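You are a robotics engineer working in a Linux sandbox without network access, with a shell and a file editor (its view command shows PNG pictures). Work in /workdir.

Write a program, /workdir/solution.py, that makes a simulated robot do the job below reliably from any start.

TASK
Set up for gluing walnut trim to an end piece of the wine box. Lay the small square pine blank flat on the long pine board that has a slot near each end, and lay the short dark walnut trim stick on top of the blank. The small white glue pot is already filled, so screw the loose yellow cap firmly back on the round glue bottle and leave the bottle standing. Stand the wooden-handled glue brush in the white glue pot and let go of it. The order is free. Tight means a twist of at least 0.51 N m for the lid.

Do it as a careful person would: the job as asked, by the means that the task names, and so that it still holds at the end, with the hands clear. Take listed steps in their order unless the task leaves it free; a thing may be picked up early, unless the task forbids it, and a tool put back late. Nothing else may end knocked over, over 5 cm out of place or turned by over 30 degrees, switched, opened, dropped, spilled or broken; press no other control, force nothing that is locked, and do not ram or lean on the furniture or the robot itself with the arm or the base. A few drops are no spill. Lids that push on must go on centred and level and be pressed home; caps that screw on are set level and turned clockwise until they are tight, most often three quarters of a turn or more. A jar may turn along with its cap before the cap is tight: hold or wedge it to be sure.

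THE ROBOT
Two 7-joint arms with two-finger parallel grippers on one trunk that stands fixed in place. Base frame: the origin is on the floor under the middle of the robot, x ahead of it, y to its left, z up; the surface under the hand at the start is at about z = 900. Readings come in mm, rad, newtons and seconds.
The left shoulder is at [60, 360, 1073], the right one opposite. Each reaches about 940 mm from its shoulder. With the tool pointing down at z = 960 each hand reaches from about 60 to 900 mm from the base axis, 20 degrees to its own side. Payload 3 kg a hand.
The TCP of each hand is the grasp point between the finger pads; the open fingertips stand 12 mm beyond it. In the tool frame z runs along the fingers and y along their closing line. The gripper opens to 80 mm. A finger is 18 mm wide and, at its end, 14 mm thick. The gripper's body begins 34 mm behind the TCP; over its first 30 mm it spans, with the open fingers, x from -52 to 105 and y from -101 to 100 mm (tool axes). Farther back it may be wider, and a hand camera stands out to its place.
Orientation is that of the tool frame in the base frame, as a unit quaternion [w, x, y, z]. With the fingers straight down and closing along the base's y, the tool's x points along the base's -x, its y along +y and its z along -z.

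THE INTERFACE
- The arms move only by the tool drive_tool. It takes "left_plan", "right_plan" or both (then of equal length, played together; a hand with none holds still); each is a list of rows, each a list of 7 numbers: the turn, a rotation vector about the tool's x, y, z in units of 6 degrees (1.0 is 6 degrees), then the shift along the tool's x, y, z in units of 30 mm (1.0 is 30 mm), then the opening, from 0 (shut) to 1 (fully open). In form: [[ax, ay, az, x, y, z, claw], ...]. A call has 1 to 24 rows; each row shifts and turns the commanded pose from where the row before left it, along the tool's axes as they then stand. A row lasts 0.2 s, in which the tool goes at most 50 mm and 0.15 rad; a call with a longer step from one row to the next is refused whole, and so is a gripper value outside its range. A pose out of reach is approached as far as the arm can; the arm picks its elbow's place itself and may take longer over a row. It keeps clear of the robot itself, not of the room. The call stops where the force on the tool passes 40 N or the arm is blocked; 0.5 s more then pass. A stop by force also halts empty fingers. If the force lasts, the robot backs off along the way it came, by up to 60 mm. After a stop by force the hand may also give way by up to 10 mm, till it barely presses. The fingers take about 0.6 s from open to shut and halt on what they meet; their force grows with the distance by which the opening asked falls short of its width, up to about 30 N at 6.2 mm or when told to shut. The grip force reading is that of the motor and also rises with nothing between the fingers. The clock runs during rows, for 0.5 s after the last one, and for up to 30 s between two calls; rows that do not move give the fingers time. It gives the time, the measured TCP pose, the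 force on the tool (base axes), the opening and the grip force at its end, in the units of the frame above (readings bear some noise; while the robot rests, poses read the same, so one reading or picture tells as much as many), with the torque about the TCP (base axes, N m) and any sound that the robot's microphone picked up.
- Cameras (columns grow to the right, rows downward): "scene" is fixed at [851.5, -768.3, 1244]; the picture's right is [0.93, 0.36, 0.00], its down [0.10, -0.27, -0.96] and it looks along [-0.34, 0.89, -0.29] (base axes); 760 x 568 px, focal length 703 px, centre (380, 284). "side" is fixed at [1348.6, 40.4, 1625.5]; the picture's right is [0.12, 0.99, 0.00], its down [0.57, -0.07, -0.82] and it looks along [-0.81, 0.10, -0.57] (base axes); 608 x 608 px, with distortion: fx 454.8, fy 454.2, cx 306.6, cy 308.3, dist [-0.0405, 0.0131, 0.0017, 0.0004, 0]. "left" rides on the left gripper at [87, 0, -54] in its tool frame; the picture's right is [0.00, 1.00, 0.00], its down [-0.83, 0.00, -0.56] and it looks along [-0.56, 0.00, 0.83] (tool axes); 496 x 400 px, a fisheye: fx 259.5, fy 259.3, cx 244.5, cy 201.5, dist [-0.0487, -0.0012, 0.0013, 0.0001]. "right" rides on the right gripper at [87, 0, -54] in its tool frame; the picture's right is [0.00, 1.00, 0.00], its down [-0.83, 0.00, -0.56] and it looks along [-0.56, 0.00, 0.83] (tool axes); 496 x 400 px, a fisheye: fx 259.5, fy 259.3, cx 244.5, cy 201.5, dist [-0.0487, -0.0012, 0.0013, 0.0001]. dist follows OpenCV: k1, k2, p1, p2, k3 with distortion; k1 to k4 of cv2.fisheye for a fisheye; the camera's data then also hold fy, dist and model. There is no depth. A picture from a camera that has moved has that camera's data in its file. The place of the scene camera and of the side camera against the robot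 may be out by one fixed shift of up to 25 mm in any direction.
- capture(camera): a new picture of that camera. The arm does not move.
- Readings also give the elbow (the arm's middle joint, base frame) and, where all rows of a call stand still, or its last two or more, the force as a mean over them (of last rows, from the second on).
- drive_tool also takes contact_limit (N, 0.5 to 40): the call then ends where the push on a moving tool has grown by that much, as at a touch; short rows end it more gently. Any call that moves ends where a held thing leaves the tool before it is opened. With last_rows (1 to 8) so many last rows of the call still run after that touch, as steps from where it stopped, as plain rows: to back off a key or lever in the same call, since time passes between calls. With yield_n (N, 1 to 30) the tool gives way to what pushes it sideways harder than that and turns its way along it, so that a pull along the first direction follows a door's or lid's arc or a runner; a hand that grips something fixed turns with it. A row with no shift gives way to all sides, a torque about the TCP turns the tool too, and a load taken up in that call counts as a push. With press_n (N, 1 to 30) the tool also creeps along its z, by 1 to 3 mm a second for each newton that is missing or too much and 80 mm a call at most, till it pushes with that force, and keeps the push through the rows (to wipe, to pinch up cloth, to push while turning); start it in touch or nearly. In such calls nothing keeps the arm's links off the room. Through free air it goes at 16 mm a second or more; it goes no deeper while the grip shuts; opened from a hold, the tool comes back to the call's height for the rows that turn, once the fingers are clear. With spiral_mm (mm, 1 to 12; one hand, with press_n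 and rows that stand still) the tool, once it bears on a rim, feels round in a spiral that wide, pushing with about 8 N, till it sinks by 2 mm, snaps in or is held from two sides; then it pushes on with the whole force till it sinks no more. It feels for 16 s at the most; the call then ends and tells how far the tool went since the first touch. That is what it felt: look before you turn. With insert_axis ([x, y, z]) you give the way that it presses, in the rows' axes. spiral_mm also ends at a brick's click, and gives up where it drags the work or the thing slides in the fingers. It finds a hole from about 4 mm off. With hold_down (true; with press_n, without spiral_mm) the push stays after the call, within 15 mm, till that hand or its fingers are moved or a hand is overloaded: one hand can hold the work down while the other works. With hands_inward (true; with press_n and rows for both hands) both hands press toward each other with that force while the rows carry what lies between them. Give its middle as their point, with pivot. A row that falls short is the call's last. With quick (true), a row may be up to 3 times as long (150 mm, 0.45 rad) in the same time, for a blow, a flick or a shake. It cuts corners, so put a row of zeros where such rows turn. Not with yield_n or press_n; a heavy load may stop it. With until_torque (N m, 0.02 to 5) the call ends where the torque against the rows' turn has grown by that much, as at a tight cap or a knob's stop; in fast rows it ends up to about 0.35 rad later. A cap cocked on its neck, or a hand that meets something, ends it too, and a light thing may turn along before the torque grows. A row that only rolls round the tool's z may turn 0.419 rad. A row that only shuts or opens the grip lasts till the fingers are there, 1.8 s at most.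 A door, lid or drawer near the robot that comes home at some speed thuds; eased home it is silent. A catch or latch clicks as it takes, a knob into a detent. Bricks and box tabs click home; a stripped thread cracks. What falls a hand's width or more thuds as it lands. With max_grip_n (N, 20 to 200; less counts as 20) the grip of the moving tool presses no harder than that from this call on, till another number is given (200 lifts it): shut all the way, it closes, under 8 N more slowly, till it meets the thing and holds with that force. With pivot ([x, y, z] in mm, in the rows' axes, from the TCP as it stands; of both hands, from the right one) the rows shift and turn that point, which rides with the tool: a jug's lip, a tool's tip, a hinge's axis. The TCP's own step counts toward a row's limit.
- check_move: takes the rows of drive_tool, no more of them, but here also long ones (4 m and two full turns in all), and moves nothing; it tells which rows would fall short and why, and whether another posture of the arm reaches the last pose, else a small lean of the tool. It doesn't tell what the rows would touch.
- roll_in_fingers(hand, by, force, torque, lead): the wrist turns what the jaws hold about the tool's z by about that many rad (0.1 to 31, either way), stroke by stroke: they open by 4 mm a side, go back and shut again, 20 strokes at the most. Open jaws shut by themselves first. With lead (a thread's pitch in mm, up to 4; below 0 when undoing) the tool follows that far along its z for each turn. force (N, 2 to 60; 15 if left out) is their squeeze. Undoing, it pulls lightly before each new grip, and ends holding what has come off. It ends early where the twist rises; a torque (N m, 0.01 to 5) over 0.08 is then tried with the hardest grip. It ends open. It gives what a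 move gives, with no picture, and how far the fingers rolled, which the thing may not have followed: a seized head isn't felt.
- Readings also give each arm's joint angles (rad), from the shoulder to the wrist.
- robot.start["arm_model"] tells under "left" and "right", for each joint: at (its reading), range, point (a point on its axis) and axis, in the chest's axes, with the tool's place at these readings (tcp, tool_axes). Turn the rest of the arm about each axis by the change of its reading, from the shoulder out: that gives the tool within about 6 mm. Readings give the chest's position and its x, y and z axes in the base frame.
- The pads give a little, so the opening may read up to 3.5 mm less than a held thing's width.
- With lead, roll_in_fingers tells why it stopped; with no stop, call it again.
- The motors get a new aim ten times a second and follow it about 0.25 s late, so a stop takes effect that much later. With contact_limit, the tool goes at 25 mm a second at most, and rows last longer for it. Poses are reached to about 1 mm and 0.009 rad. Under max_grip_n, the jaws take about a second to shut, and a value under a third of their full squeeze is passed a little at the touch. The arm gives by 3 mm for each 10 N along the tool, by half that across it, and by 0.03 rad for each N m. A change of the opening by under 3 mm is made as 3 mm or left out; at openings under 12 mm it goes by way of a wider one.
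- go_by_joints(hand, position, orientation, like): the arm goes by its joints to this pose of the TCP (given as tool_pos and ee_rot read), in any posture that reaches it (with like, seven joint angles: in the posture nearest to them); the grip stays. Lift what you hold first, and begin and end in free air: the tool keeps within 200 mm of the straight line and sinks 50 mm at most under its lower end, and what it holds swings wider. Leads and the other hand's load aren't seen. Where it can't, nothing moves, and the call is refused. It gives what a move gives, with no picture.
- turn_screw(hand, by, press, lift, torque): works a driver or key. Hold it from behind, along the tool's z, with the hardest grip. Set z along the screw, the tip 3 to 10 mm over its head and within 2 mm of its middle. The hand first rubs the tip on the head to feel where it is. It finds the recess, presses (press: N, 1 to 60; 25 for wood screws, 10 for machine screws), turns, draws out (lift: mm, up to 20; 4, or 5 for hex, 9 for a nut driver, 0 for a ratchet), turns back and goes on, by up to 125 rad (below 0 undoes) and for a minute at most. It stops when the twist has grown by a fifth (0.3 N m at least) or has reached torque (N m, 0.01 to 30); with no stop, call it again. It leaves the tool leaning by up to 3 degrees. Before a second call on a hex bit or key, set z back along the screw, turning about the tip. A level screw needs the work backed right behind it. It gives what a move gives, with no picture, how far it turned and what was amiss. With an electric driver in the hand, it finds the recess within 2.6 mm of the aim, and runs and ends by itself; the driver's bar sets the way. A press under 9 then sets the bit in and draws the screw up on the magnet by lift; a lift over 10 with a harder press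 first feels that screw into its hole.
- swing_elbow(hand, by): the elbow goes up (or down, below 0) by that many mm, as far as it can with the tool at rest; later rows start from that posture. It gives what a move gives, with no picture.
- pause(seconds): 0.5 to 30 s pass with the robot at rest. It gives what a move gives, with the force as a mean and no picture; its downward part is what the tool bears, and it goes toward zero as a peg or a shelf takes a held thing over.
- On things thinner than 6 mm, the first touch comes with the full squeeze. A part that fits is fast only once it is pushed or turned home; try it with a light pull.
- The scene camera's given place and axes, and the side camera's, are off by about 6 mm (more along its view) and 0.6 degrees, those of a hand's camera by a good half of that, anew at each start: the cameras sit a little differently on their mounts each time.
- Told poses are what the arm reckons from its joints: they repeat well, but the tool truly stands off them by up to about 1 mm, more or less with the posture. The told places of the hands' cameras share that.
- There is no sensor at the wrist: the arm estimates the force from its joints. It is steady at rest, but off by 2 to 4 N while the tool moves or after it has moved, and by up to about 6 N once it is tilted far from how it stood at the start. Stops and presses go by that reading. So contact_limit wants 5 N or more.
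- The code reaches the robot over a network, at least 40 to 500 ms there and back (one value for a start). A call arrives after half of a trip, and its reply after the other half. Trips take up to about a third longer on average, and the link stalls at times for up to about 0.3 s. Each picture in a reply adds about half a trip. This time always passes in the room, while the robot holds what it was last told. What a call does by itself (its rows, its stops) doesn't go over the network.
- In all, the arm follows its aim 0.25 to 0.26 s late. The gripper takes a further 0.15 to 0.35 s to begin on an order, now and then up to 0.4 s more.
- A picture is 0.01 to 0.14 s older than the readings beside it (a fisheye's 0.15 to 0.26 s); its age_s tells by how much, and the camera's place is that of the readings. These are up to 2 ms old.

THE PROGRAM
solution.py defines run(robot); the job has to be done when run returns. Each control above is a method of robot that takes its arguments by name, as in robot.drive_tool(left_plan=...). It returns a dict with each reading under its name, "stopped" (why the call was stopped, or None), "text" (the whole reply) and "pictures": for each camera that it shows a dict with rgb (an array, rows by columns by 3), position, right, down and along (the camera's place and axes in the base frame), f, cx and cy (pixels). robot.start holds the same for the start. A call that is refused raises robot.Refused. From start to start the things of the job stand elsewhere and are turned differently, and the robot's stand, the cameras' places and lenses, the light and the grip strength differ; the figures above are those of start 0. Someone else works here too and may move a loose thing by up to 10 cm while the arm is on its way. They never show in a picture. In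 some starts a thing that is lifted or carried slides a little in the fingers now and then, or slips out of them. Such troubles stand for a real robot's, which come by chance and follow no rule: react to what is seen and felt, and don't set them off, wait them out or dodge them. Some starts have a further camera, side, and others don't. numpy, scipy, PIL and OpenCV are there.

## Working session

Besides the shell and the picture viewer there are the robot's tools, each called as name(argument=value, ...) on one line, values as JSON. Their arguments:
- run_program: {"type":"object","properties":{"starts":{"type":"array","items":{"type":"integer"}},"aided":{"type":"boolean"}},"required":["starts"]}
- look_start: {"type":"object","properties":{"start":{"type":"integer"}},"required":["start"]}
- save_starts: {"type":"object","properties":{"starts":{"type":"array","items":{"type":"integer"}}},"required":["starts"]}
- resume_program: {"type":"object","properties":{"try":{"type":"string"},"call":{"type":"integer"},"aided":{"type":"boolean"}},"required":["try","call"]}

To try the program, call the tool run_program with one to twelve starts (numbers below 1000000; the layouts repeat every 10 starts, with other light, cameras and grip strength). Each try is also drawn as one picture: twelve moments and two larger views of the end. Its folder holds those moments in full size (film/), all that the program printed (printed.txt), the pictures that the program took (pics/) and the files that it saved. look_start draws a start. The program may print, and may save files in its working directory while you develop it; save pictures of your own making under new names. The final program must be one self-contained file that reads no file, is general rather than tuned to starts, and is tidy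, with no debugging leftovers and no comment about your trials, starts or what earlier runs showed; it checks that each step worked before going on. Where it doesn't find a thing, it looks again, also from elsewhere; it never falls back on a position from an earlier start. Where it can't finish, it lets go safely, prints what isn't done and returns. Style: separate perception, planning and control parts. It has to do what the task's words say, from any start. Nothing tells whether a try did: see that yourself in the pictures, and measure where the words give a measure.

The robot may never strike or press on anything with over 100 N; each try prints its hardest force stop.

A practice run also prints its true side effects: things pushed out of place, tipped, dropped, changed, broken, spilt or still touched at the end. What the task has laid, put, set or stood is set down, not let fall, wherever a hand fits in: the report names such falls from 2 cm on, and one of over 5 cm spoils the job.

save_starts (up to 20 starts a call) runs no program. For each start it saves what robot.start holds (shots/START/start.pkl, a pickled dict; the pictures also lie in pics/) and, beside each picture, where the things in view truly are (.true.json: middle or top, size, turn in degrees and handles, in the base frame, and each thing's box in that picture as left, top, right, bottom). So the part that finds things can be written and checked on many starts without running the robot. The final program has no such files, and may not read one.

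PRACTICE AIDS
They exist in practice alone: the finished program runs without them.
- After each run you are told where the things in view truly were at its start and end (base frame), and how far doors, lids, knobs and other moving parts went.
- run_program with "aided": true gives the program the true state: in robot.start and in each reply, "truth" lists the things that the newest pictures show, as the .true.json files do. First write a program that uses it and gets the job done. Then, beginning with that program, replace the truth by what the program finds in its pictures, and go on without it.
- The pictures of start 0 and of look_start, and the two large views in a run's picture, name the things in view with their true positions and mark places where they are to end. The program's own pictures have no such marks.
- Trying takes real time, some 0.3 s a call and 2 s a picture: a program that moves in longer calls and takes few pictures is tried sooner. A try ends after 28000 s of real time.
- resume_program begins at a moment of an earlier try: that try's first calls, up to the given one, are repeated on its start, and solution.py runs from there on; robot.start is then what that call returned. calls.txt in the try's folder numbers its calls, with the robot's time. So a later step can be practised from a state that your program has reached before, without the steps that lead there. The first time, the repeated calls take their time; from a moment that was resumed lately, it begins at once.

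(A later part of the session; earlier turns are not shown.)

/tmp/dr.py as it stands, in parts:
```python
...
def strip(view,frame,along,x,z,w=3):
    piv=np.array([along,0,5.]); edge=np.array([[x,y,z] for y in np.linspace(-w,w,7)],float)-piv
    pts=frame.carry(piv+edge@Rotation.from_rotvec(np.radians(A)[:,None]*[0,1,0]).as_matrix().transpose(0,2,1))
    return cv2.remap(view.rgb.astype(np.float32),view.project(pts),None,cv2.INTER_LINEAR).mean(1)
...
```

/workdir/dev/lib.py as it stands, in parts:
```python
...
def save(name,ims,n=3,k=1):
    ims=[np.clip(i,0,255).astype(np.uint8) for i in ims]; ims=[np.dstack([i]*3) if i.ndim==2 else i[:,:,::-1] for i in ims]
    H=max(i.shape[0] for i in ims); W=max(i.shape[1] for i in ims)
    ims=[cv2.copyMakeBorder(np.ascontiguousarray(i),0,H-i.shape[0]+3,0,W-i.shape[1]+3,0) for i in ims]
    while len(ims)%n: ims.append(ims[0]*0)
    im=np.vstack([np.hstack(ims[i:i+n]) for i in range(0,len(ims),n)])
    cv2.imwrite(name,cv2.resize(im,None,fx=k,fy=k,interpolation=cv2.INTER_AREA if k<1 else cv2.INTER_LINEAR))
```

View /tmp/a.png

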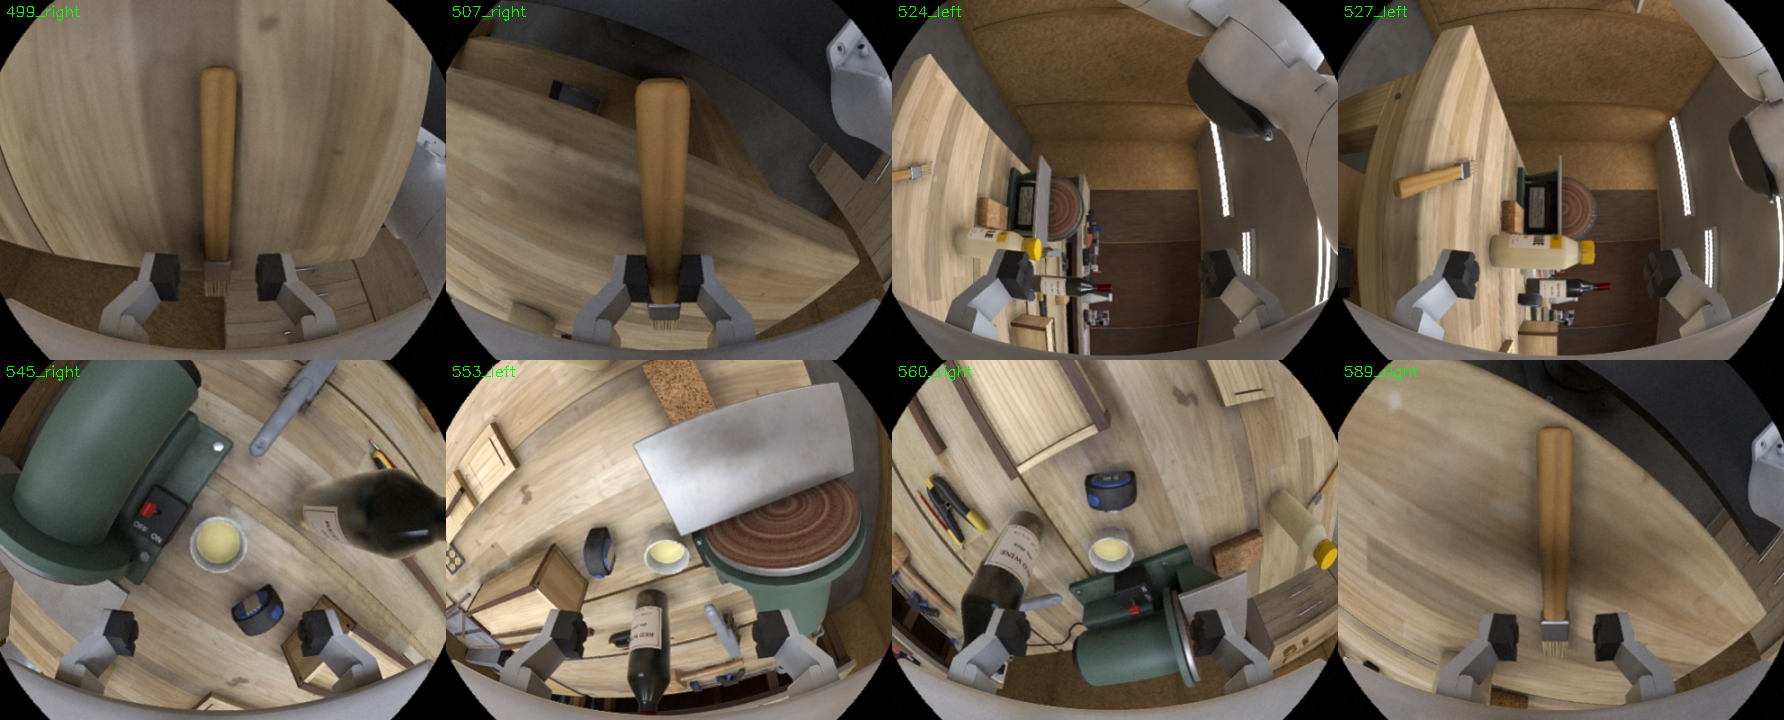

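run_program(starts=[230,231,232,233,234,235,236,237,238,239,240,241])

```text
start 230: the program ran to its end; ended at 1048 s after 628 calls; force stops 0; side effects: none; picture: runs/049_start230/film.png
truly, at the start (base frame, mm): square pine blank middle [559.0, -42.0, 909.0], turned -20.0 degrees; pine board face top [781.0, -35.0, 918.0], turned 57.0 degrees; short walnut trim middle [670.0, -288.0, 905.0], turned 34.0 degrees; round glue bottle middle [518.0, 108.0, 984.0], turned -6.0 degrees; glue brush middle [499.0, 424.0, 905.0], turned 88.0 degrees; glue pot top [748.0, 516.0, 904.0], turned 82.0 degrees; black stand middle [3120.0, -1841.0, 457.0], turned -90.0 degrees; lid middle [650.0, 238.0, 910.0], turned -90.0 degrees; slotted pine board middle [781.0, -35.0, 909.0], turned 57.0 degrees; sanding block middle [810.0, 403.0, 915.0], turned 0.0 degrees; glue pot middle [748.0, 516.0, 920.0], turned 82.0 degrees; beech joining wafer middle [777.0, -276.0, 906.0], turned -87.0 degrees
truly, at the end (base frame, mm): square pine blank middle [781.0, -37.0, 927.0], turned -33.0 degrees; pine board face top [781.0, -35.0, 918.0], turned 57.0 degrees; short walnut trim middle [778.0, -40.0, 941.0], turned 57.0 degrees; round glue bottle middle [518.0, 107.0, 984.0], turned -6.0 degrees; glue brush middle [748.0, 514.0, 984.0], turned -71.0 degrees; glue pot top [748.0, 516.0, 904.0], turned 82.0 degrees; black stand middle [3120.0, -1841.0, 457.0], turned -90.0 degrees; glue pot middle [748.0, 516.0, 920.0], turned 82.0 degrees; sanding disc middle [953.0, 540.0, 1025.0], turned to 0.0 degrees (shut 0.0, open 360.0); sanding block middle [810.0, 403.0, 915.0], turned 0.0 degrees; sander switch middle [1025.0, 457.0, 988.0], turned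 to -22.0 degrees (shut -22.0, open 22.0); tape measure middle [980.0, 270.0, 933.0], turned -20.0 degrees
truly, parts that move: sliding box lid slides from 0 (shut) to 330 (open) mm: 0 at the start, 0 to 0 on the way, 0 at the end; sanding disc turns from 0 (shut) to 360 (open) degrees: 0 at the start, 0 to 0 on the way, 0 at the end; sander switch turns from -22 (shut) to 22 (open) degrees: -22 at the start, -22 to -22 on the way, -22 at the end
While standing the brush in the pot: the left hand was stopped: stopped in row 4 (left hand): the held thing left the tool; the commanded pose is now the measured one.

start 231: the program ran to its end; ended at 1754 s after 866 calls; force stops 0; side effects: none; picture: runs/049_start231/film.png
truly, at the start (base frame, mm): square pine blank middle [281.0, -214.0, 909.0], turned -7.0 degrees; pine board face top [480.0, -312.0, 918.0], turned -90.0 degrees; short walnut trim middle [403.0, -412.0, 905.0], turned 87.0 degrees; round glue bottle middle [449.0, 71.0, 984.0], turned -163.0 degrees; glue brush middle [346.0, 291.0, 905.0], turned 89.0 degrees; glue pot top [778.0, 21.0, 904.0], turned -145.0 degrees; black stand middle [2870.0, -2191.0, 457.0], turned -90.0 degrees; sanding disc middle [703.0, 190.0, 1025.0], turned to 0.0 degrees (shut 0.0, open 360.0); slotted pine board middle [480.0, -312.0, 909.0], turned -90.0 degrees; sanding block middle [560.0, 143.0, 915.0], turned 0.0 degrees; sliding box lid middle [745.0, -363.0, 1000.0], slid to 0.0 (shut 0.0, open 330.0); lid middle [400.0, -22.0, 910.0], turned -90.0 degrees; sander switch middle [775.0, 107.0, 988.0], turned to -22.0 degrees (shut -22.0, open 22.0); pine wine box middle [745.0, -350.0, 956.0], turned -90.0 degrees
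truly, at the end (base frame, mm): square pine blank middle [484.0, -311.0, 927.0], turned 1.0 degrees; pine board face top [480.0, -312.0, 918.0], turned -90.0 degrees; short walnut trim middle [484.0, -311.0, 941.0], turned 90.0 degrees; round glue bottle middle [448.0, 71.0, 984.0], turned -164.0 degrees; glue brush middle [781.0, 22.0, 984.0], turned -94.0 degrees; glue pot top [778.0, 21.0, 904.0], turned -145.0 degrees; tape measure middle [730.0, -80.0, 933.0], turned -20.0 degrees; wine bottle middle [900.0, -70.0, 1050.0], turned -80.0 degrees; sander switch middle [775.0, 107.0, 988.0], turned to -22.0 degrees (shut -22.0, open 22.0); glue pot middle [778.0, 21.0, 920.0], turned -145.0 degrees; sliding box lid middle [745.0, -363.0, 1000.0], slid to 0.0 (shut 0.0, open 330.0); pine wine box middle [745.0, -350.0, 956.0], turned -90.0 degrees; sanding disc middle [703.0, 190.0, 1025.0], turned to 0.0 degrees (shut 0.0, open 360.0); lid middle [448.0, 71.0, 1062.0], turned 11.0 degrees; sanding block middle [560.0, 143.0, 915.0], turned 0.0 degrees; slotted pine board middle [480.0, -312.0, 909.0], turned -90.0 degrees
truly, parts that move: sanding disc turns from 0 (shut) to 360 (open) degrees: 0 at the start, 0 to 0 on the way, 0 at the end; sliding box lid slides from 0 (shut) to 330 (open) mm: 0 at the start, 0 to 0 on the way, 0 at the end; sander switch turns from -22 (shut) to 22 (open) degrees: -22 at the start, -22 to -22 on the way, -22 at the end
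While laying the blank on the board: the left hand was stopped: stopped in row 8 (left hand): the held thing left the tool; the commanded pose is now the measured one.
While laying the blank on the board: the blank is not where it was.

start 232: the program ran to its end; ended at 1234 s after 678 calls; force stops 0; side effects: none; picture: runs/049_start232/film.png
truly, at the start (base frame, mm): square pine blank middle [314.0, 429.0, 909.0], turned 45.0 degrees; pine board face top [501.0, 622.0, 918.0], turned 155.0 degrees; short walnut trim middle [437.0, 334.0, 905.0], turned -59.0 degrees; round glue bottle middle [124.0, 584.0, 984.0], turned -134.0 degrees; glue brush middle [86.0, 817.0, 905.0], turned 113.0 degrees; glue pot top [362.0, 895.0, 904.0], turned 124.0 degrees; black stand middle [3508.0, 905.0, 457.0], turned -45.0 degrees; slotted pine board middle [501.0, 622.0, 909.0], turned 155.0 degrees; lid middle [228.0, 692.0, 910.0], turned -45.0 degrees
truly, at the end (base frame, mm): square pine blank middle [500.0, 622.0, 927.0], turned 156.0 degrees; pine board face top [501.0, 622.0, 918.0], turned 155.0 degrees; short walnut trim middle [500.0, 623.0, 941.0], turned -114.0 degrees; round glue bottle middle [125.0, 583.0, 984.0], turned -135.0 degrees; glue brush middle [362.0, 894.0, 984.0], turned 48.0 degrees; glue pot top [362.0, 895.0, 904.0], turned 124.0 degrees; black stand middle [3508.0, 905.0, 457.0], turned -45.0 degrees; sander switch middle [401.0, 1048.0, 988.0], turned to -22.0 degrees (shut -22.0, open 22.0); tape measure middle [502.0, 884.0, 933.0], turned 25.0 degrees; sanding disc middle [292.0, 1056.0, 1025.0], turned to 0.0 degrees (shut 0.0, open 360.0); glue pot middle [362.0, 895.0, 920.0], turned 124.0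 degrees; wine bottle middle [615.0, 1011.0, 1050.0], turned -35.0 degrees; sanding block middle [224.0, 921.0, 915.0], turned 45.0 degrees; slotted pine board middle [501.0, 622.0, 909.0], turned 155.0 degrees; sliding box lid middle [713.0, 694.0, 1000.0], slid to 0.0 (shut 0.0, open 330.0); pine wine box middle [704.0, 704.0, 956.0], turned -45.0 degrees
truly, parts that move: sliding box lid slides from 0 (shut) to 330 (open) mm: 0 at the start, 0 to 0 on the way, 0 at the end; sanding disc turns from 0 (shut) to 360 (open) degrees: 0 at the start, 0 to 0 on the way, 0 at the end; sander switch turns from -22 (shut) to 22 (open) degrees: -22 at the start, -22 to -22 on the way, -22 at the end
While laying the blank on the board: the blank is not where it was.

start 233: the program ran to its end; ended at 1122 s after 587 calls; force stops 0; side effects: none; picture: runs/049_start233/film.png
truly, at the start (base frame, mm): square pine blank middle [600.0, -40.0, 909.0], turned 2.0 degrees; pine board face top [791.0, 84.0, 918.0], turned -85.0 degrees; short walnut trim middle [604.0, -165.0, 905.0], turned 72.0 degrees; round glue bottle middle [566.0, 95.0, 984.0], turned -54.0 degrees; glue brush middle [707.0, 435.0, 905.0], turned -10.0 degrees; glue pot top [836.0, 331.0, 904.0], turned 149.0 degrees; lid middle [700.0, 300.0, 910.0], turned -90.0 degrees
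truly, at the end (base frame, mm): square pine blank middle [790.0, 84.0, 927.0], turned -85.0 degrees; pine board face top [791.0, 84.0, 918.0], turned -85.0 degrees; short walnut trim middle [790.0, 85.0, 941.0], turned 5.0 degrees; round glue bottle middle [566.0, 94.0, 984.0], turned -54.0 degrees; glue brush middle [834.0, 331.0, 984.0], turned -101.0 degrees; glue pot top [836.0, 331.0, 904.0], turned 149.0 degrees; black stand middle [3170.0, -1791.0, 457.0], turned -90.0 degrees; glue pot middle [836.0, 331.0, 920.0], turned 149.0 degrees; sanding block middle [860.0, 465.0, 915.0], turned 0.0 degrees; tape measure middle [1030.0, 320.0, 933.0], turned -20.0 degrees; sanding disc middle [1003.0, 590.0, 1025.0], turned to 0.0 degrees (shut 0.0, open 360.0); sander switch middle [1075.0, 507.0, 988.0], turned to -22.0 degrees (shut -22.0, open 22.0); slotted pine board middle [791.0, 84.0, 909.0], turned -85.0 degrees; lid middle [566.0, 94.0, 1062.0], turned 17.0 degrees; wine bottle middle [1200.0, 330.0, 1050.0], turned -80.0 degrees; sliding box lid middle [1045.0, 37.0, 1000.0], slid to 0.0 (shut 0.0, open 330.0)
truly, parts that move: sanding disc turns from 0 (shut) to 360 (open) degrees: 0 at the start, 0 to 0 on the way, 0 at the end; sliding box lid slides from 0 (shut) to 330 (open) mm: 0 at the start, 0 to 0 on the way, 0 at the end; sander switch turns from -22 (shut) to 22 (open) degrees: -22 at the start, -22 to -22 on the way, -22 at the end
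While laying the blank on the board: the blank is not where it was.

start 234: the program ran to its end; ended at 1029 s after 617 calls; force stops 0; side effects: none; picture: runs/049_start234/film.png
truly, at the start (base frame, mm): square pine blank middle [498.0, -54.0, 909.0], turned -59.0 degrees; pine board face top [655.0, -40.0, 918.0], turned -88.0 degrees; short walnut trim middle [474.0, -242.0, 905.0], turned -148.0 degrees; round glue bottle middle [626.0, 336.0, 984.0], turned 39.0 degrees; glue brush middle [492.0, 333.0, 905.0], turned -107.0 degrees; glue pot top [753.0, 210.0, 904.0], turned -163.0 degrees; black stand middle [3070.0, -1841.0, 457.0], turned -90.0 degrees; slotted pine board middle [655.0, -40.0, 909.0], turned -88.0 degrees; beech joining wafer middle [727.0, -288.0, 906.0], turned -87.0 degrees; lid middle [600.0, 226.0, 910.0], turned -90.0 degrees; beech joining wafer middle [755.0, -288.0, 906.0], turned -92.0 degrees; sliding box lid middle [945.0, -13.0, 1000.0], slid to 0.0 (shut 0.0, open 330.0); beech joining wafer middle [783.0, -288.0, 906.0], turned -86.0 degrees; sanding block middle [760.0, 391.0, 915.0], turned 0.0 degrees; shallow steel tray middle [755.0, -319.0, 907.0], turned -90.0 degrees; beech joining wafer middle [727.0, -350.0, 906.0], turned -94.0 degrees
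truly, at the end (base frame, mm): square pine blank middle [655.0, -40.0, 927.0], turned -88.0 degrees; pine board face top [655.0, -40.0, 918.0], turned -88.0 degrees; short walnut trim middle [655.0, -40.0, 941.0], turned -178.0 degrees; round glue bottle middle [626.0, 334.0, 984.0], turned 39.0 degrees; glue brush middle [751.0, 209.0, 984.0], turned -11.0 degrees; glue pot top [753.0, 210.0, 904.0], turned -163.0 degrees; black stand middle [3070.0, -1841.0, 457.0], turned -90.0 degrees; lid middle [626.0, 334.0, 1062.0], turned 16.0 degrees; glue pot middle [753.0, 210.0, 920.0], turned -163.0 degrees; tape measure middle [930.0, 270.0, 933.0], turned -20.0 degrees; sanding block middle [760.0, 391.0, 915.0], turned 0.0 degrees; sliding box lid middle [945.0, -13.0, 1000.0], slid to 0.0 (shut 0.0, open 330.0); pine wine box middle [945.0, 0.0, 956.0], turned -90.0 degrees; slotted pine board middle [655.0, -40.0, 909.0], turned -88.0 degrees; sander switch middle [975.0, 457.0, 988.0], turned to -22.0 degrees (shut -22.0, open 22.0); sanding disc middle [903.0, 540.0, 1025.0], turned to 0.0 degrees (shut 0.0, open 360.0)
truly, parts that move: sliding box lid slides from 0 (shut) to 330 (open) mm: 0 at the start, 0 to 0 on the way, 0 at the end; sanding disc turns from 0 (shut) to 360 (open) degrees: 0 at the start, 0 to 0 on the way, 0 at the end; sander switch turns from -22 (shut) to 22 (open) degrees: -22 at the start, -22 to -22 on the way, -22 at the end

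start 235: the program ran to its end; ended at 1138 s after 581 calls; force stops 0; side effects: none; picture: runs/049_start235/film.png
truly, at the start (base frame, mm): square pine blank middle [568.0, -99.0, 909.0], turned 174.0 degrees; pine board face top [740.0, -134.0, 918.0], turned 110.0 degrees; short walnut trim middle [526.0, -318.0, 905.0], turned -70.0 degrees; round glue bottle middle [533.0, 49.0, 984.0], turned 11.0 degrees; glue brush middle [593.0, 302.0, 905.0], turned 6.0 degrees; glue pot top [760.0, 164.0, 904.0], turned 13.0 degrees; slotted pine board middle [740.0, -134.0, 909.0], turned 110.0 degrees; lid middle [650.0, 123.0, 910.0], turned -90.0 degrees
truly, at the end (base frame, mm): square pine blank middle [741.0, -132.0, 927.0], turned -161.0 degrees; pine board face top [740.0, -134.0, 918.0], turned 110.0 degrees; short walnut trim middle [742.0, -133.0, 941.0], turned -71.0 degrees; round glue bottle middle [532.0, 49.0, 984.0], turned 13.0 degrees; glue brush middle [759.0, 165.0, 984.0], turned -162.0 degrees; glue pot top [760.0, 164.0, 904.0], turned 13.0 degrees; black stand middle [3120.0, -1841.0, 457.0], turned -90.0 degrees; glue pot middle [760.0, 164.0, 920.0], turned 13.0 degrees; sanding block middle [810.0, 288.0, 915.0], turned 0.0 degrees; lid middle [532.0, 49.0, 1062.0], turned 3.0 degrees; tape measure middle [980.0, 270.0, 933.0], turned -20.0 degrees; sliding box lid middle [995.0, -13.0, 1000.0], slid to 0.0 (shut 0.0, open 330.0); pine wine box middle [995.0, 0.0, 956.0], turned -90.0 degrees; slotted pine board middle [740.0, -134.0, 909.0], turned 110.0 degrees; sander switch middle [1025.0, 457.0, 988.0], turned to -22.0 degrees (shut -22.0, open 22.0); wine bottle middle [1150.0, 280.0, 1050.0],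 turned -80.0 degrees
truly, parts that move: sanding disc turns from 0 (shut) to 360 (open) degrees: 0 at the start, 0 to 0 on the way, 0 at the end; sander switch turns from -22 (shut) to 22 (open) degrees: -22 at the start, -22 to -22 on the way, -22 at the end; sliding box lid slides from 0 (shut) to 330 (open) mm: 0 at the start, 0 to 0 on the way, 0 at the end

start 236: the program ran to its end; ended at 1111 s after 634 calls; force stops 0; side effects: none; picture: runs/049_start236/film.png
truly, at the start (base frame, mm): square pine blank middle [525.0, 74.0, 909.0], turned 58.0 degrees; pine board face top [739.0, 35.0, 918.0], turned -90.0 degrees; short walnut trim middle [500.0, -111.0, 905.0], turned -53.0 degrees; round glue bottle middle [574.0, 303.0, 984.0], turned -99.0 degrees; glue brush middle [658.0, 548.0, 905.0], turned 87.0 degrees; glue pot top [761.0, 368.0, 904.0], turned 100.0 degrees; lid middle [650.0, 302.0, 910.0], turned -90.0 degrees; slotted pine board middle [739.0, 35.0, 909.0], turned -90.0 degrees; beech joining wafer middle [777.0, -212.0, 906.0], turned -87.0 degrees
truly, at the end (base frame, mm): square pine blank middle [739.0, 34.0, 927.0], turned 90.0 degrees; pine board face top [739.0, 35.0, 918.0], turned -90.0 degrees; short walnut trim middle [738.0, 32.0, 941.0], turned -90.0 degrees; round glue bottle middle [573.0, 303.0, 984.0], turned -100.0 degrees; glue brush middle [761.0, 368.0, 985.0], turned 10.0 degrees; glue pot top [761.0, 368.0, 904.0], turned 100.0 degrees; black stand middle [3120.0, -1791.0, 457.0], turned -90.0 degrees; lid middle [573.0, 303.0, 1062.0], turned 11.0 degrees; glue pot middle [761.0, 368.0, 920.0], turned 100.0 degrees; sanding block middle [810.0, 467.0, 915.0], turned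 0.0 degrees; tape measure middle [980.0, 320.0, 933.0], turned -20.0 degrees; sanding disc middle [953.0, 590.0, 1025.0], turned to 0.0 degrees (shut 0.0, open 360.0); sander switch middle [1025.0, 507.0, 988.0], turned to -22.0 degrees (shut -22.0, open 22.0); slotted pine board middle [739.0, 35.0, 909.0], turned -90.0 degrees; sliding box lid middle [995.0, 37.0, 1000.0], slid to 0.0 (shut 0.0, open 330.0); wine bottle middle [1150.0, 330.0, 1050.0], turned -80.0 degrees
truly, parts that move: sliding box lid slides from 0 (shut) to 330 (open) mm: 0 at the start, 0 to 0 on the way, 0 at the end; sanding disc turns from 0 (shut) to 360 (open) degrees: 0 at the start, 0 to 0 on the way, 0 at the end; sander switch turns from -22 (shut) to 22 (open) degrees: -22 at the start, -22 to -22 on the way, -22 at the end

start 237: the program ran to its end; ended at 1109 s after 637 calls; force stops 0; side effects: none; picture: runs/049_start237/film.png
truly, at the start (base frame, mm): square pine blank middle [544.0, -4.0, 909.0], turned -15.0 degrees; pine board face top [781.0, -9.0, 918.0], turned 113.0 degrees; short walnut trim middle [522.0, -118.0, 905.0], turned -167.0 degrees; round glue bottle middle [556.0, 124.0, 984.0], turned -17.0 degrees; glue brush middle [689.0, 435.0, 905.0], turned 122.0 degrees; glue pot top [733.0, 272.0, 904.0], turned -94.0 degrees; black stand middle [3120.0, -1791.0, 457.0], turned -90.0 degrees; slotted pine board middle [781.0, -9.0, 909.0], turned 113.0 degrees; lid middle [650.0, 246.0, 910.0], turned -90.0 degrees; beech joining wafer middle [777.0, -268.0, 906.0], turned -87.0 degrees; glue pot middle [733.0, 272.0, 920.0], turned -94.0 degrees
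truly, at the end (base frame, mm): square pine blank middle [783.0, -8.0, 927.0], turned 23.0 degrees; pine board face top [781.0, -9.0, 918.0], turned 113.0 degrees; short walnut trim middle [784.0, -9.0, 941.0], turned -157.0 degrees; round glue bottle middle [558.0, 124.0, 984.0], turned -17.0 degrees; glue brush middle [732.0, 271.0, 985.0], turned -90.0 degrees; glue pot top [733.0, 272.0, 904.0], turned -94.0 degrees; black stand middle [3120.0, -1791.0, 457.0], turned -90.0 degrees; lid middle [558.0, 124.0, 1062.0], turned 14.0 degrees; glue pot middle [733.0, 272.0, 920.0], turned -94.0 degrees; sanding block middle [810.0, 411.0, 915.0], turned 0.0 degrees; tape measure middle [980.0, 320.0, 933.0], turned -20.0 degrees; slotted pine board middle [781.0, -9.0, 909.0], turned 113.0 degrees; sliding box lid middle [995.0, 37.0, 1000.0], slid to 0.0 (shut 0.0, open 330.0); pine wine box middle [995.0, 50.0, 956.0], turned -90.0 degrees; sander switch middle [1025.0, 507.0, 988.0], turned to -22.0 degrees (shut -22.0, open 22.0); wine bottle middle [1150.0, 330.0, 1050.0], turned -80.0 degrees
truly, parts that move: sliding box lid slides from 0 (shut) to 330 (open) mm: 0 at the start, 0 to 0 on the way, 0 at the end; sanding disc turns from 0 (shut) to 360 (open) degrees: 0 at the start, 0 to 0 on the way, 0 at the end; sander switch turns from -22 (shut) to 22 (open) degrees: -22 at the start, -22 to -22 on the way, -22 at the end
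While laying the blank on the board: the blank is not where it was.

start 238: the program ran to its end; ended at 1237 s after 678 calls; force stops 0; side effects: none; picture: runs/049_start238/film.png
truly, at the start (base frame, mm): square pine blank middle [472.0, -192.0, 909.0], turned 100.0 degrees; pine board face top [760.0, -157.0, 918.0], turned 100.0 degrees; short walnut trim middle [601.0, -282.0, 905.0], turned 120.0 degrees; round glue bottle middle [601.0, -62.0, 984.0], turned -69.0 degrees; glue brush middle [494.0, 113.0, 905.0], turned 13.0 degrees; glue pot top [570.0, 238.0, 904.0], turned 14.0 degrees; black stand middle [3070.0, -1891.0, 457.0], turned -90.0 degrees; glue pot middle [570.0, 238.0, 920.0], turned 14.0 degrees; lid middle [634.0, 110.0, 910.0], turned -90.0 degrees; beech joining wafer middle [761.0, -404.0, 906.0], turned -87.0 degrees; slotted pine board middle [760.0, -157.0, 909.0], turned 100.0 degrees; beech joining wafer middle [789.0, -404.0, 906.0], turned -92.0 degrees; beech joining wafer middle [761.0, -466.0, 906.0], turned -94.0 degrees
truly, at the end (base frame, mm): square pine blank middle [763.0, -157.0, 927.0], turned 99.0 degrees; pine board face top [760.0, -157.0, 918.0], turned 100.0 degrees; short walnut trim middle [763.0, -158.0, 941.0], turned 9.0 degrees; round glue bottle middle [601.0, -63.0, 984.0], turned -75.0 degrees; glue brush middle [570.0, 239.0, 984.0], turned -21.0 degrees; glue pot top [570.0, 238.0, 904.0], turned 14.0 degrees; black stand middle [3070.0, -1891.0, 457.0], turned -90.0 degrees; glue pot middle [570.0, 238.0, 920.0], turned 14.0 degrees; lid middle [601.0, -63.0, 1062.0], turned 9.0 degrees; sanding block middle [794.0, 275.0, 915.0], turned 0.0 degrees; tape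 measure middle [930.0, 220.0, 933.0], turned -20.0 degrees
truly, parts that move: sanding disc turns from 0 (shut) to 360 (open) degrees: 0 at the start, 0 to 0 on the way, 0 at the end; sander switch turns from -22 (shut) to 22 (open) degrees: -22 at the start, -22 to -22 on the way, -22 at the end; sliding box lid slides from 0 (shut) to 330 (open) mm: 0 at the start, 0 to 0 on the way, 0 at the end
While standing the brush in the pot: the fingers closed to 0 mm on the brush.

start 239: the program ran to its end; ended at 1400 s after 760 calls; force stops 0; side effects: none; picture: runs/049_start239/film.png
truly, at the start (base frame, mm): square pine blank middle [562.0, -133.0, 909.0], turned -131.0 degrees; pine board face top [730.0, -171.0, 918.0], turned -90.0 degrees; short walnut trim middle [614.0, -311.0, 905.0], turned -35.0 degrees; round glue bottle middle [556.0, 52.0, 984.0], turned 144.0 degrees; glue brush middle [583.0, 371.0, 905.0], turned -30.0 degrees; glue pot top [841.0, -43.0, 904.0], turned 61.0 degrees; slotted pine board middle [730.0, -171.0, 909.0], turned -90.0 degrees; lid middle [650.0, 119.0, 910.0], turned -90.0 degrees; beech joining wafer middle [777.0, -395.0, 906.0], turned -87.0 degrees; beech joining wafer middle [805.0, -395.0, 906.0], turned -92.0 degrees; glue pot middle [841.0, -43.0, 920.0], turned 61.0 degrees; sanding block middle [810.0, 284.0, 915.0], turned 0.0 degrees; beech joining wafer middle [833.0, -395.0, 906.0], turned -86.0 degrees; shallow steel tray middle [805.0, -426.0, 907.0], turned -90.0 degrees; beech joining wafer middle [777.0, -457.0, 906.0], turned -94.0 degrees; beech joining wafer middle [805.0, -457.0, 906.0], turned -85.0 degrees
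truly, at the end (base frame, mm): square pine blank middle [731.0, -171.0, 927.0], turned -90.0 degrees; pine board face top [730.0, -171.0, 918.0], turned -90.0 degrees; short walnut trim middle [731.0, -172.0, 941.0], turned 1.0 degrees; round glue bottle middle [555.0, 51.0, 984.0], turned 139.0 degrees; glue brush middle [842.0, -43.0, 984.0], turned -67.0 degrees; glue pot top [841.0, -43.0, 904.0], turned 61.0 degrees; sliding box lid middle [995.0, -13.0, 1000.0], slid to 0.0 (shut 0.0, open 330.0); glue pot middle [841.0, -43.0, 920.0], turned 61.0 degrees; pine wine box middle [995.0, 0.0, 956.0], turned -90.0 degrees; slotted pine board middle [730.0, -171.0, 909.0], turned -90.0 degrees; lid middle [555.0, 51.0, 1062.0], turned 7.0 degrees; sanding block middle [810.0, 284.0, 915.0], turned 0.0 degrees; tape measure middle [980.0, 270.0, 933.0], turned -20.0 degrees; beech joining wafer middle [833.0, -395.0, 906.0], turned -86.0 degrees; beech joining wafer middle [805.0, -395.0, 906.0], turned -92.0 degrees; beech joining wafer middle [777.0, -395.0, 906.0], turned -87.0 degrees
truly, parts that move: sliding box lid slides from 0 (shut) to 330 (open) mm: 0 at the start, 0 to 0 on the way, 0 at the end; sanding disc turns from 0 (shut) to 360 (open) degrees: 0 at the start, 0 to 0 on the way, 0 at the end; sander switch turns from -22 (shut) to 22 (open) degrees: -22 at the start, -22 to -22 on the way, -22 at the end

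start 240: the program ran to its end; ended at 1263 s after 710 calls; force stops 0; side effects: none; picture: runs/049_start240/film.png
truly, at the start (base frame, mm): square pine blank middle [559.0, -42.0, 909.0], turned -20.0 degrees; pine board face top [781.0, -35.0, 918.0], turned 57.0 degrees; short walnut trim middle [670.0, -288.0, 905.0], turned 34.0 degrees; round glue bottle middle [518.0, 108.0, 984.0], turned -6.0 degrees; glue brush middle [499.0, 424.0, 905.0], turned 88.0 degrees; glue pot top [748.0, 516.0, 904.0], turned 82.0 degrees; black stand middle [3120.0, -1841.0, 457.0], turned -90.0 degrees; lid middle [650.0, 238.0, 910.0], turned -90.0 degrees; slotted pine board middle [781.0, -35.0, 909.0], turned 57.0 degrees; beech joining wafer middle [777.0, -276.0, 906.0], turned -87.0 degrees; beech joining wafer middle [805.0, -276.0, 906.0], turned -92.0 degrees; glue pot middle [748.0, 516.0, 920.0], turned 82.0 degrees
truly, at the end (base frame, mm): square pine blank middle [783.0, -37.0, 927.0], turned -33.0 degrees; pine board face top [781.0, -35.0, 918.0], turned 57.0 degrees; short walnut trim middle [781.0, -40.0, 941.0], turned 57.0 degrees; round glue bottle middle [519.0, 107.0, 984.0], turned -5.0 degrees; glue brush middle [747.0, 516.0, 984.0], turned -30.0 degrees; glue pot top [748.0, 516.0, 904.0], turned 82.0 degrees; black stand middle [3120.0, -1841.0, 457.0], turned -90.0 degrees; glue pot middle [748.0, 516.0, 920.0], turned 82.0 degrees; sanding disc middle [953.0, 540.0, 1025.0], turned to 0.0 degrees (shut 0.0, open 360.0); sanding block middle [810.0, 403.0, 915.0], turned 0.0 degrees; tape measure middle [980.0, 270.0, 933.0], turned -20.0 degrees
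truly, parts that move: sanding disc turns from 0 (shut) to 360 (open) degrees: 0 at the start, 0 to 0 on the way, 0 at the end; sander switch turns from -22 (shut) to 22 (open) degrees: -22 at the start, -22 to -22 on the way, -22 at the end; sliding box lid slides from 0 (shut) to 330 (open) mm: 0 at the start, 0 to 0 on the way, 0 at the end

start 241: the program ran to its end; ended at 1269 s after 629 calls; force stops 0; side effects: none; picture: runs/049_start241/film.png
truly, at the start (base frame, mm): square pine blank middle [281.0, -214.0, 909.0], turned -7.0 degrees; pine board face top [480.0, -312.0, 918.0], turned -90.0 degrees; short walnut trim middle [403.0, -412.0, 905.0], turned 87.0 degrees; round glue bottle middle [449.0, 71.0, 984.0], turned -163.0 degrees; glue brush middle [346.0, 291.0, 905.0], turned 89.0 degrees; glue pot top [778.0, 21.0, 904.0], turned -145.0 degrees; black stand middle [2870.0, -2191.0, 457.0], turned -90.0 degrees; sanding disc middle [703.0, 190.0, 1025.0], turned to 0.0 degrees (shut 0.0, open 360.0); sander switch middle [775.0, 107.0, 988.0], turned to -22.0 degrees (shut -22.0, open 22.0); sanding block middle [560.0, 143.0, 915.0], turned 0.0 degrees; sliding box lid middle [745.0, -363.0, 1000.0], slid to 0.0 (shut 0.0, open 330.0); tape measure middle [730.0, -80.0, 933.0], turned -20.0 degrees; lid middle [400.0, -22.0, 910.0], turned -90.0 degrees; glue pot middle [778.0, 21.0, 920.0], turned -145.0 degrees; slotted pine board middle [480.0, -312.0, 909.0], turned -90.0 degrees; pine wine box middle [745.0, -350.0, 956.0], turned -90.0 degrees
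truly, at the end (base frame, mm): square pine blank middle [481.0, -312.0, 927.0], turned 0.0 degrees; pine board face top [480.0, -312.0, 918.0], turned -90.0 degrees; short walnut trim middle [482.0, -311.0, 941.0], turned 89.0 degrees; round glue bottle middle [447.0, 71.0, 984.0], turned -164.0 degrees; glue brush middle [779.0, 21.0, 985.0], turned 117.0 degrees; glue pot top [778.0, 21.0, 904.0], turned -145.0 degrees; tape measure middle [730.0, -80.0, 933.0], turned -20.0 degrees; wine bottle middle [900.0, -70.0, 1050.0], turned -80.0 degrees; sander switch middle [775.0, 107.0, 988.0], turned to -22.0 degrees (shut -22.0, open 22.0); glue pot middle [778.0, 21.0, 920.0], turned -145.0 degrees; sliding box lid middle [745.0, -363.0, 1000.0], slid to 0.0 (shut 0.0, open 330.0); pine wine box middle [745.0, -350.0, 956.0], turned -90.0 degrees; sanding disc middle [703.0, 190.0, 1025.0], turned to 0.0 degrees (shut 0.0, open 360.0); lid middle [447.0, 71.0, 1062.0], turned 12.0 degrees; sanding block middle [560.0, 143.0, 915.0], turned 0.0 degrees; slotted pine board middle [480.0, -312.0, 909.0], turned -90.0 degrees
truly, parts that move: sanding disc turns from 0 (shut) to 360 (open) degrees: 0 at the start, 0 to 0 on the way, 0 at the end; sander switch turns from -22 (shut) to 22 (open) degrees: -22 at the start, -22 to -22 on the way, -22 at the end; sliding box lid slides from 0 (shut) to 330 (open) mm: 0 at the start, 0 to 0 on the way, 0 at the end
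```

```bash
cd /workdir; cmp solution.py solution_048.py && cmp solution.py runs/049_start241/solution.py && echo same; grep -n "open(\|pickle\|truth\|debug\|TODO" solution.py | grep -v "ease_open"; python3 - <<'E'
from PIL import Image, ImageDraw
import glob,re
W=Image.new('RGB',(4*480,3*300))
for n,s in enumerate(range(230,242)):
    f=sorted(glob.glob(f'runs/049_start{s}/film/*.png'))[-1]
    im=Image.open(f).convert('RGB').resize((480,300),Image.LANCZOS); ImageDraw.Draw(im).text((4,4),str(s),fill=(0,255,0)); W.paste(im,(n%4*480,n//4*300))
W.save('/tmp/a.png')
for d in sorted(glob.glob('runs/04[89]_*')):
    seq=''.join({'drive_tool':'d','pause':'p','capture':'c','go_by_joints':'g'}.get(l.split()[-1],'?') for l in open(d+'/calls.txt') if l.strip())
    print(d[-3:],'brush touch-downs',len(re.findall('(?:dp){8,}',seq)),end='; ')
E
```

```text
same
220 brush touch-downs 1; 221 brush touch-downs 1; 222 brush touch-downs 1; 223 brush touch-downs 1; 224 brush touch-downs 1; 225 brush touch-downs 1; 226 brush touch-downs 1; 227 brush touch-downs 1; 228 brush touch-downs 1; 229 brush touch-downs 1; 230 brush touch-downs 1; 231 brush touch-downs 1; 232 brush touch-downs 1; 233 brush touch-downs 1; 234 brush touch-downs 1; 235 brush touch-downs 1; 236 brush touch-downs 1; 237 brush touch-downs 1; 238 brush touch-downs 1; 239 brush touch-downs 1; 240 brush touch-downs 1; 241 brush touch-downs 1; 
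```

View /tmp/a.png

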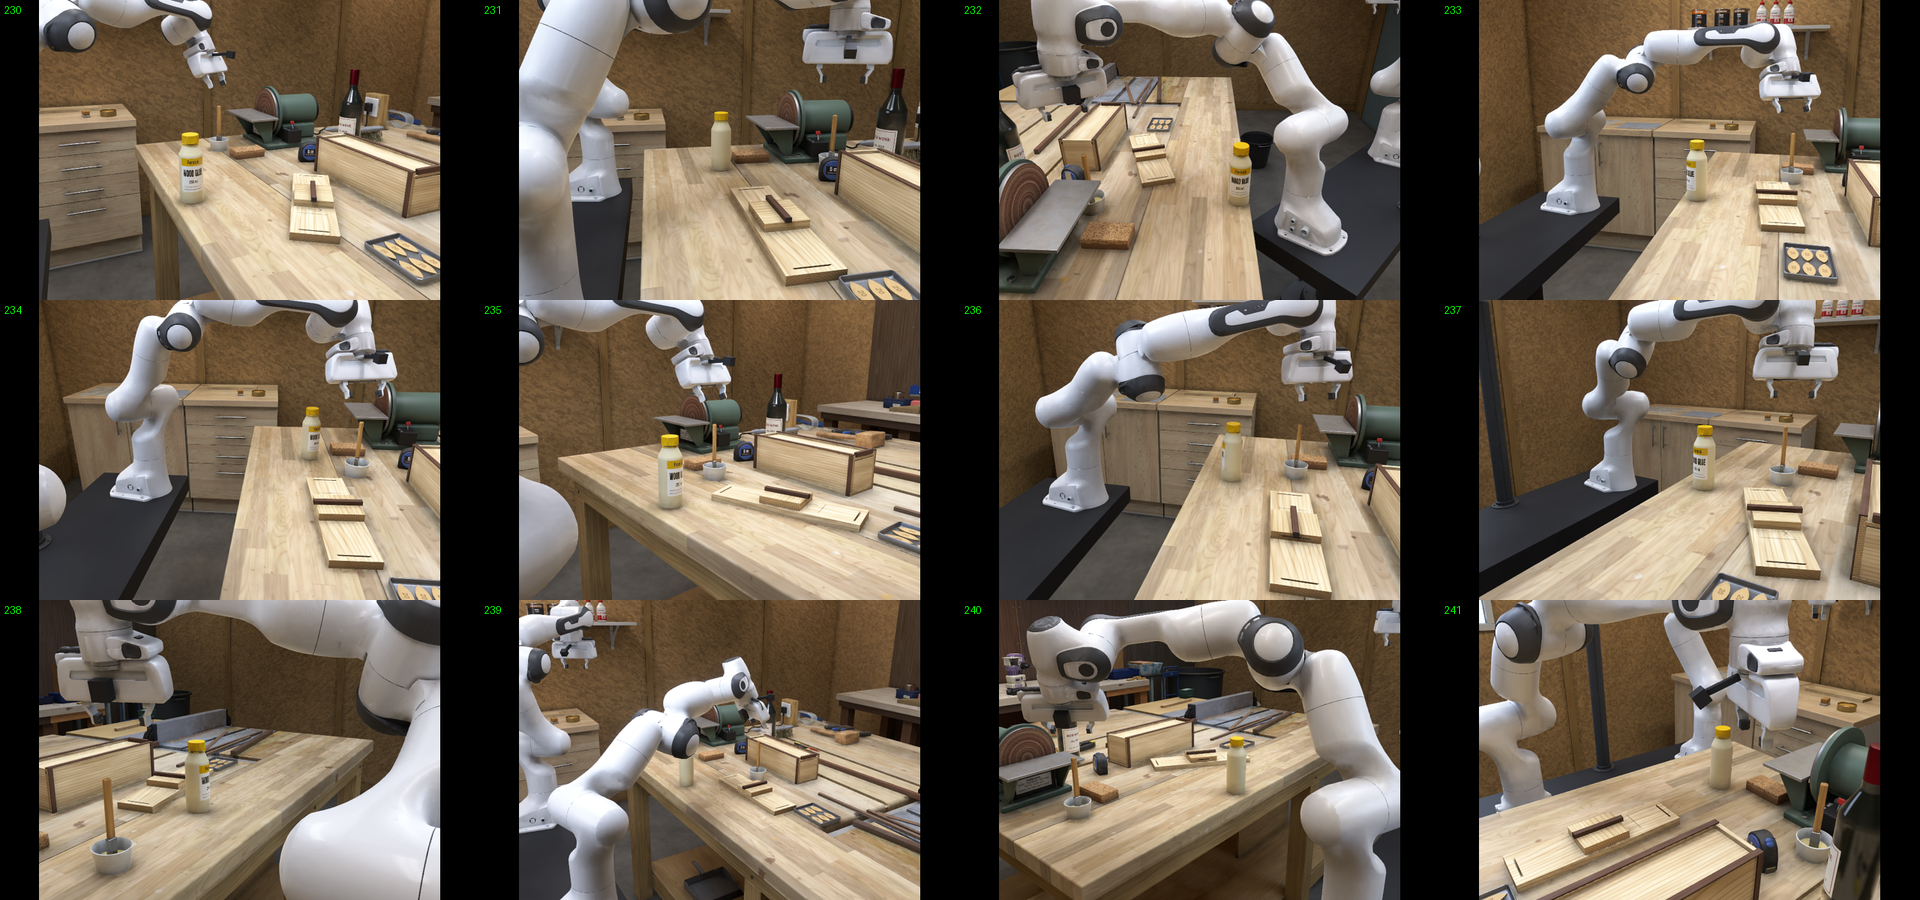

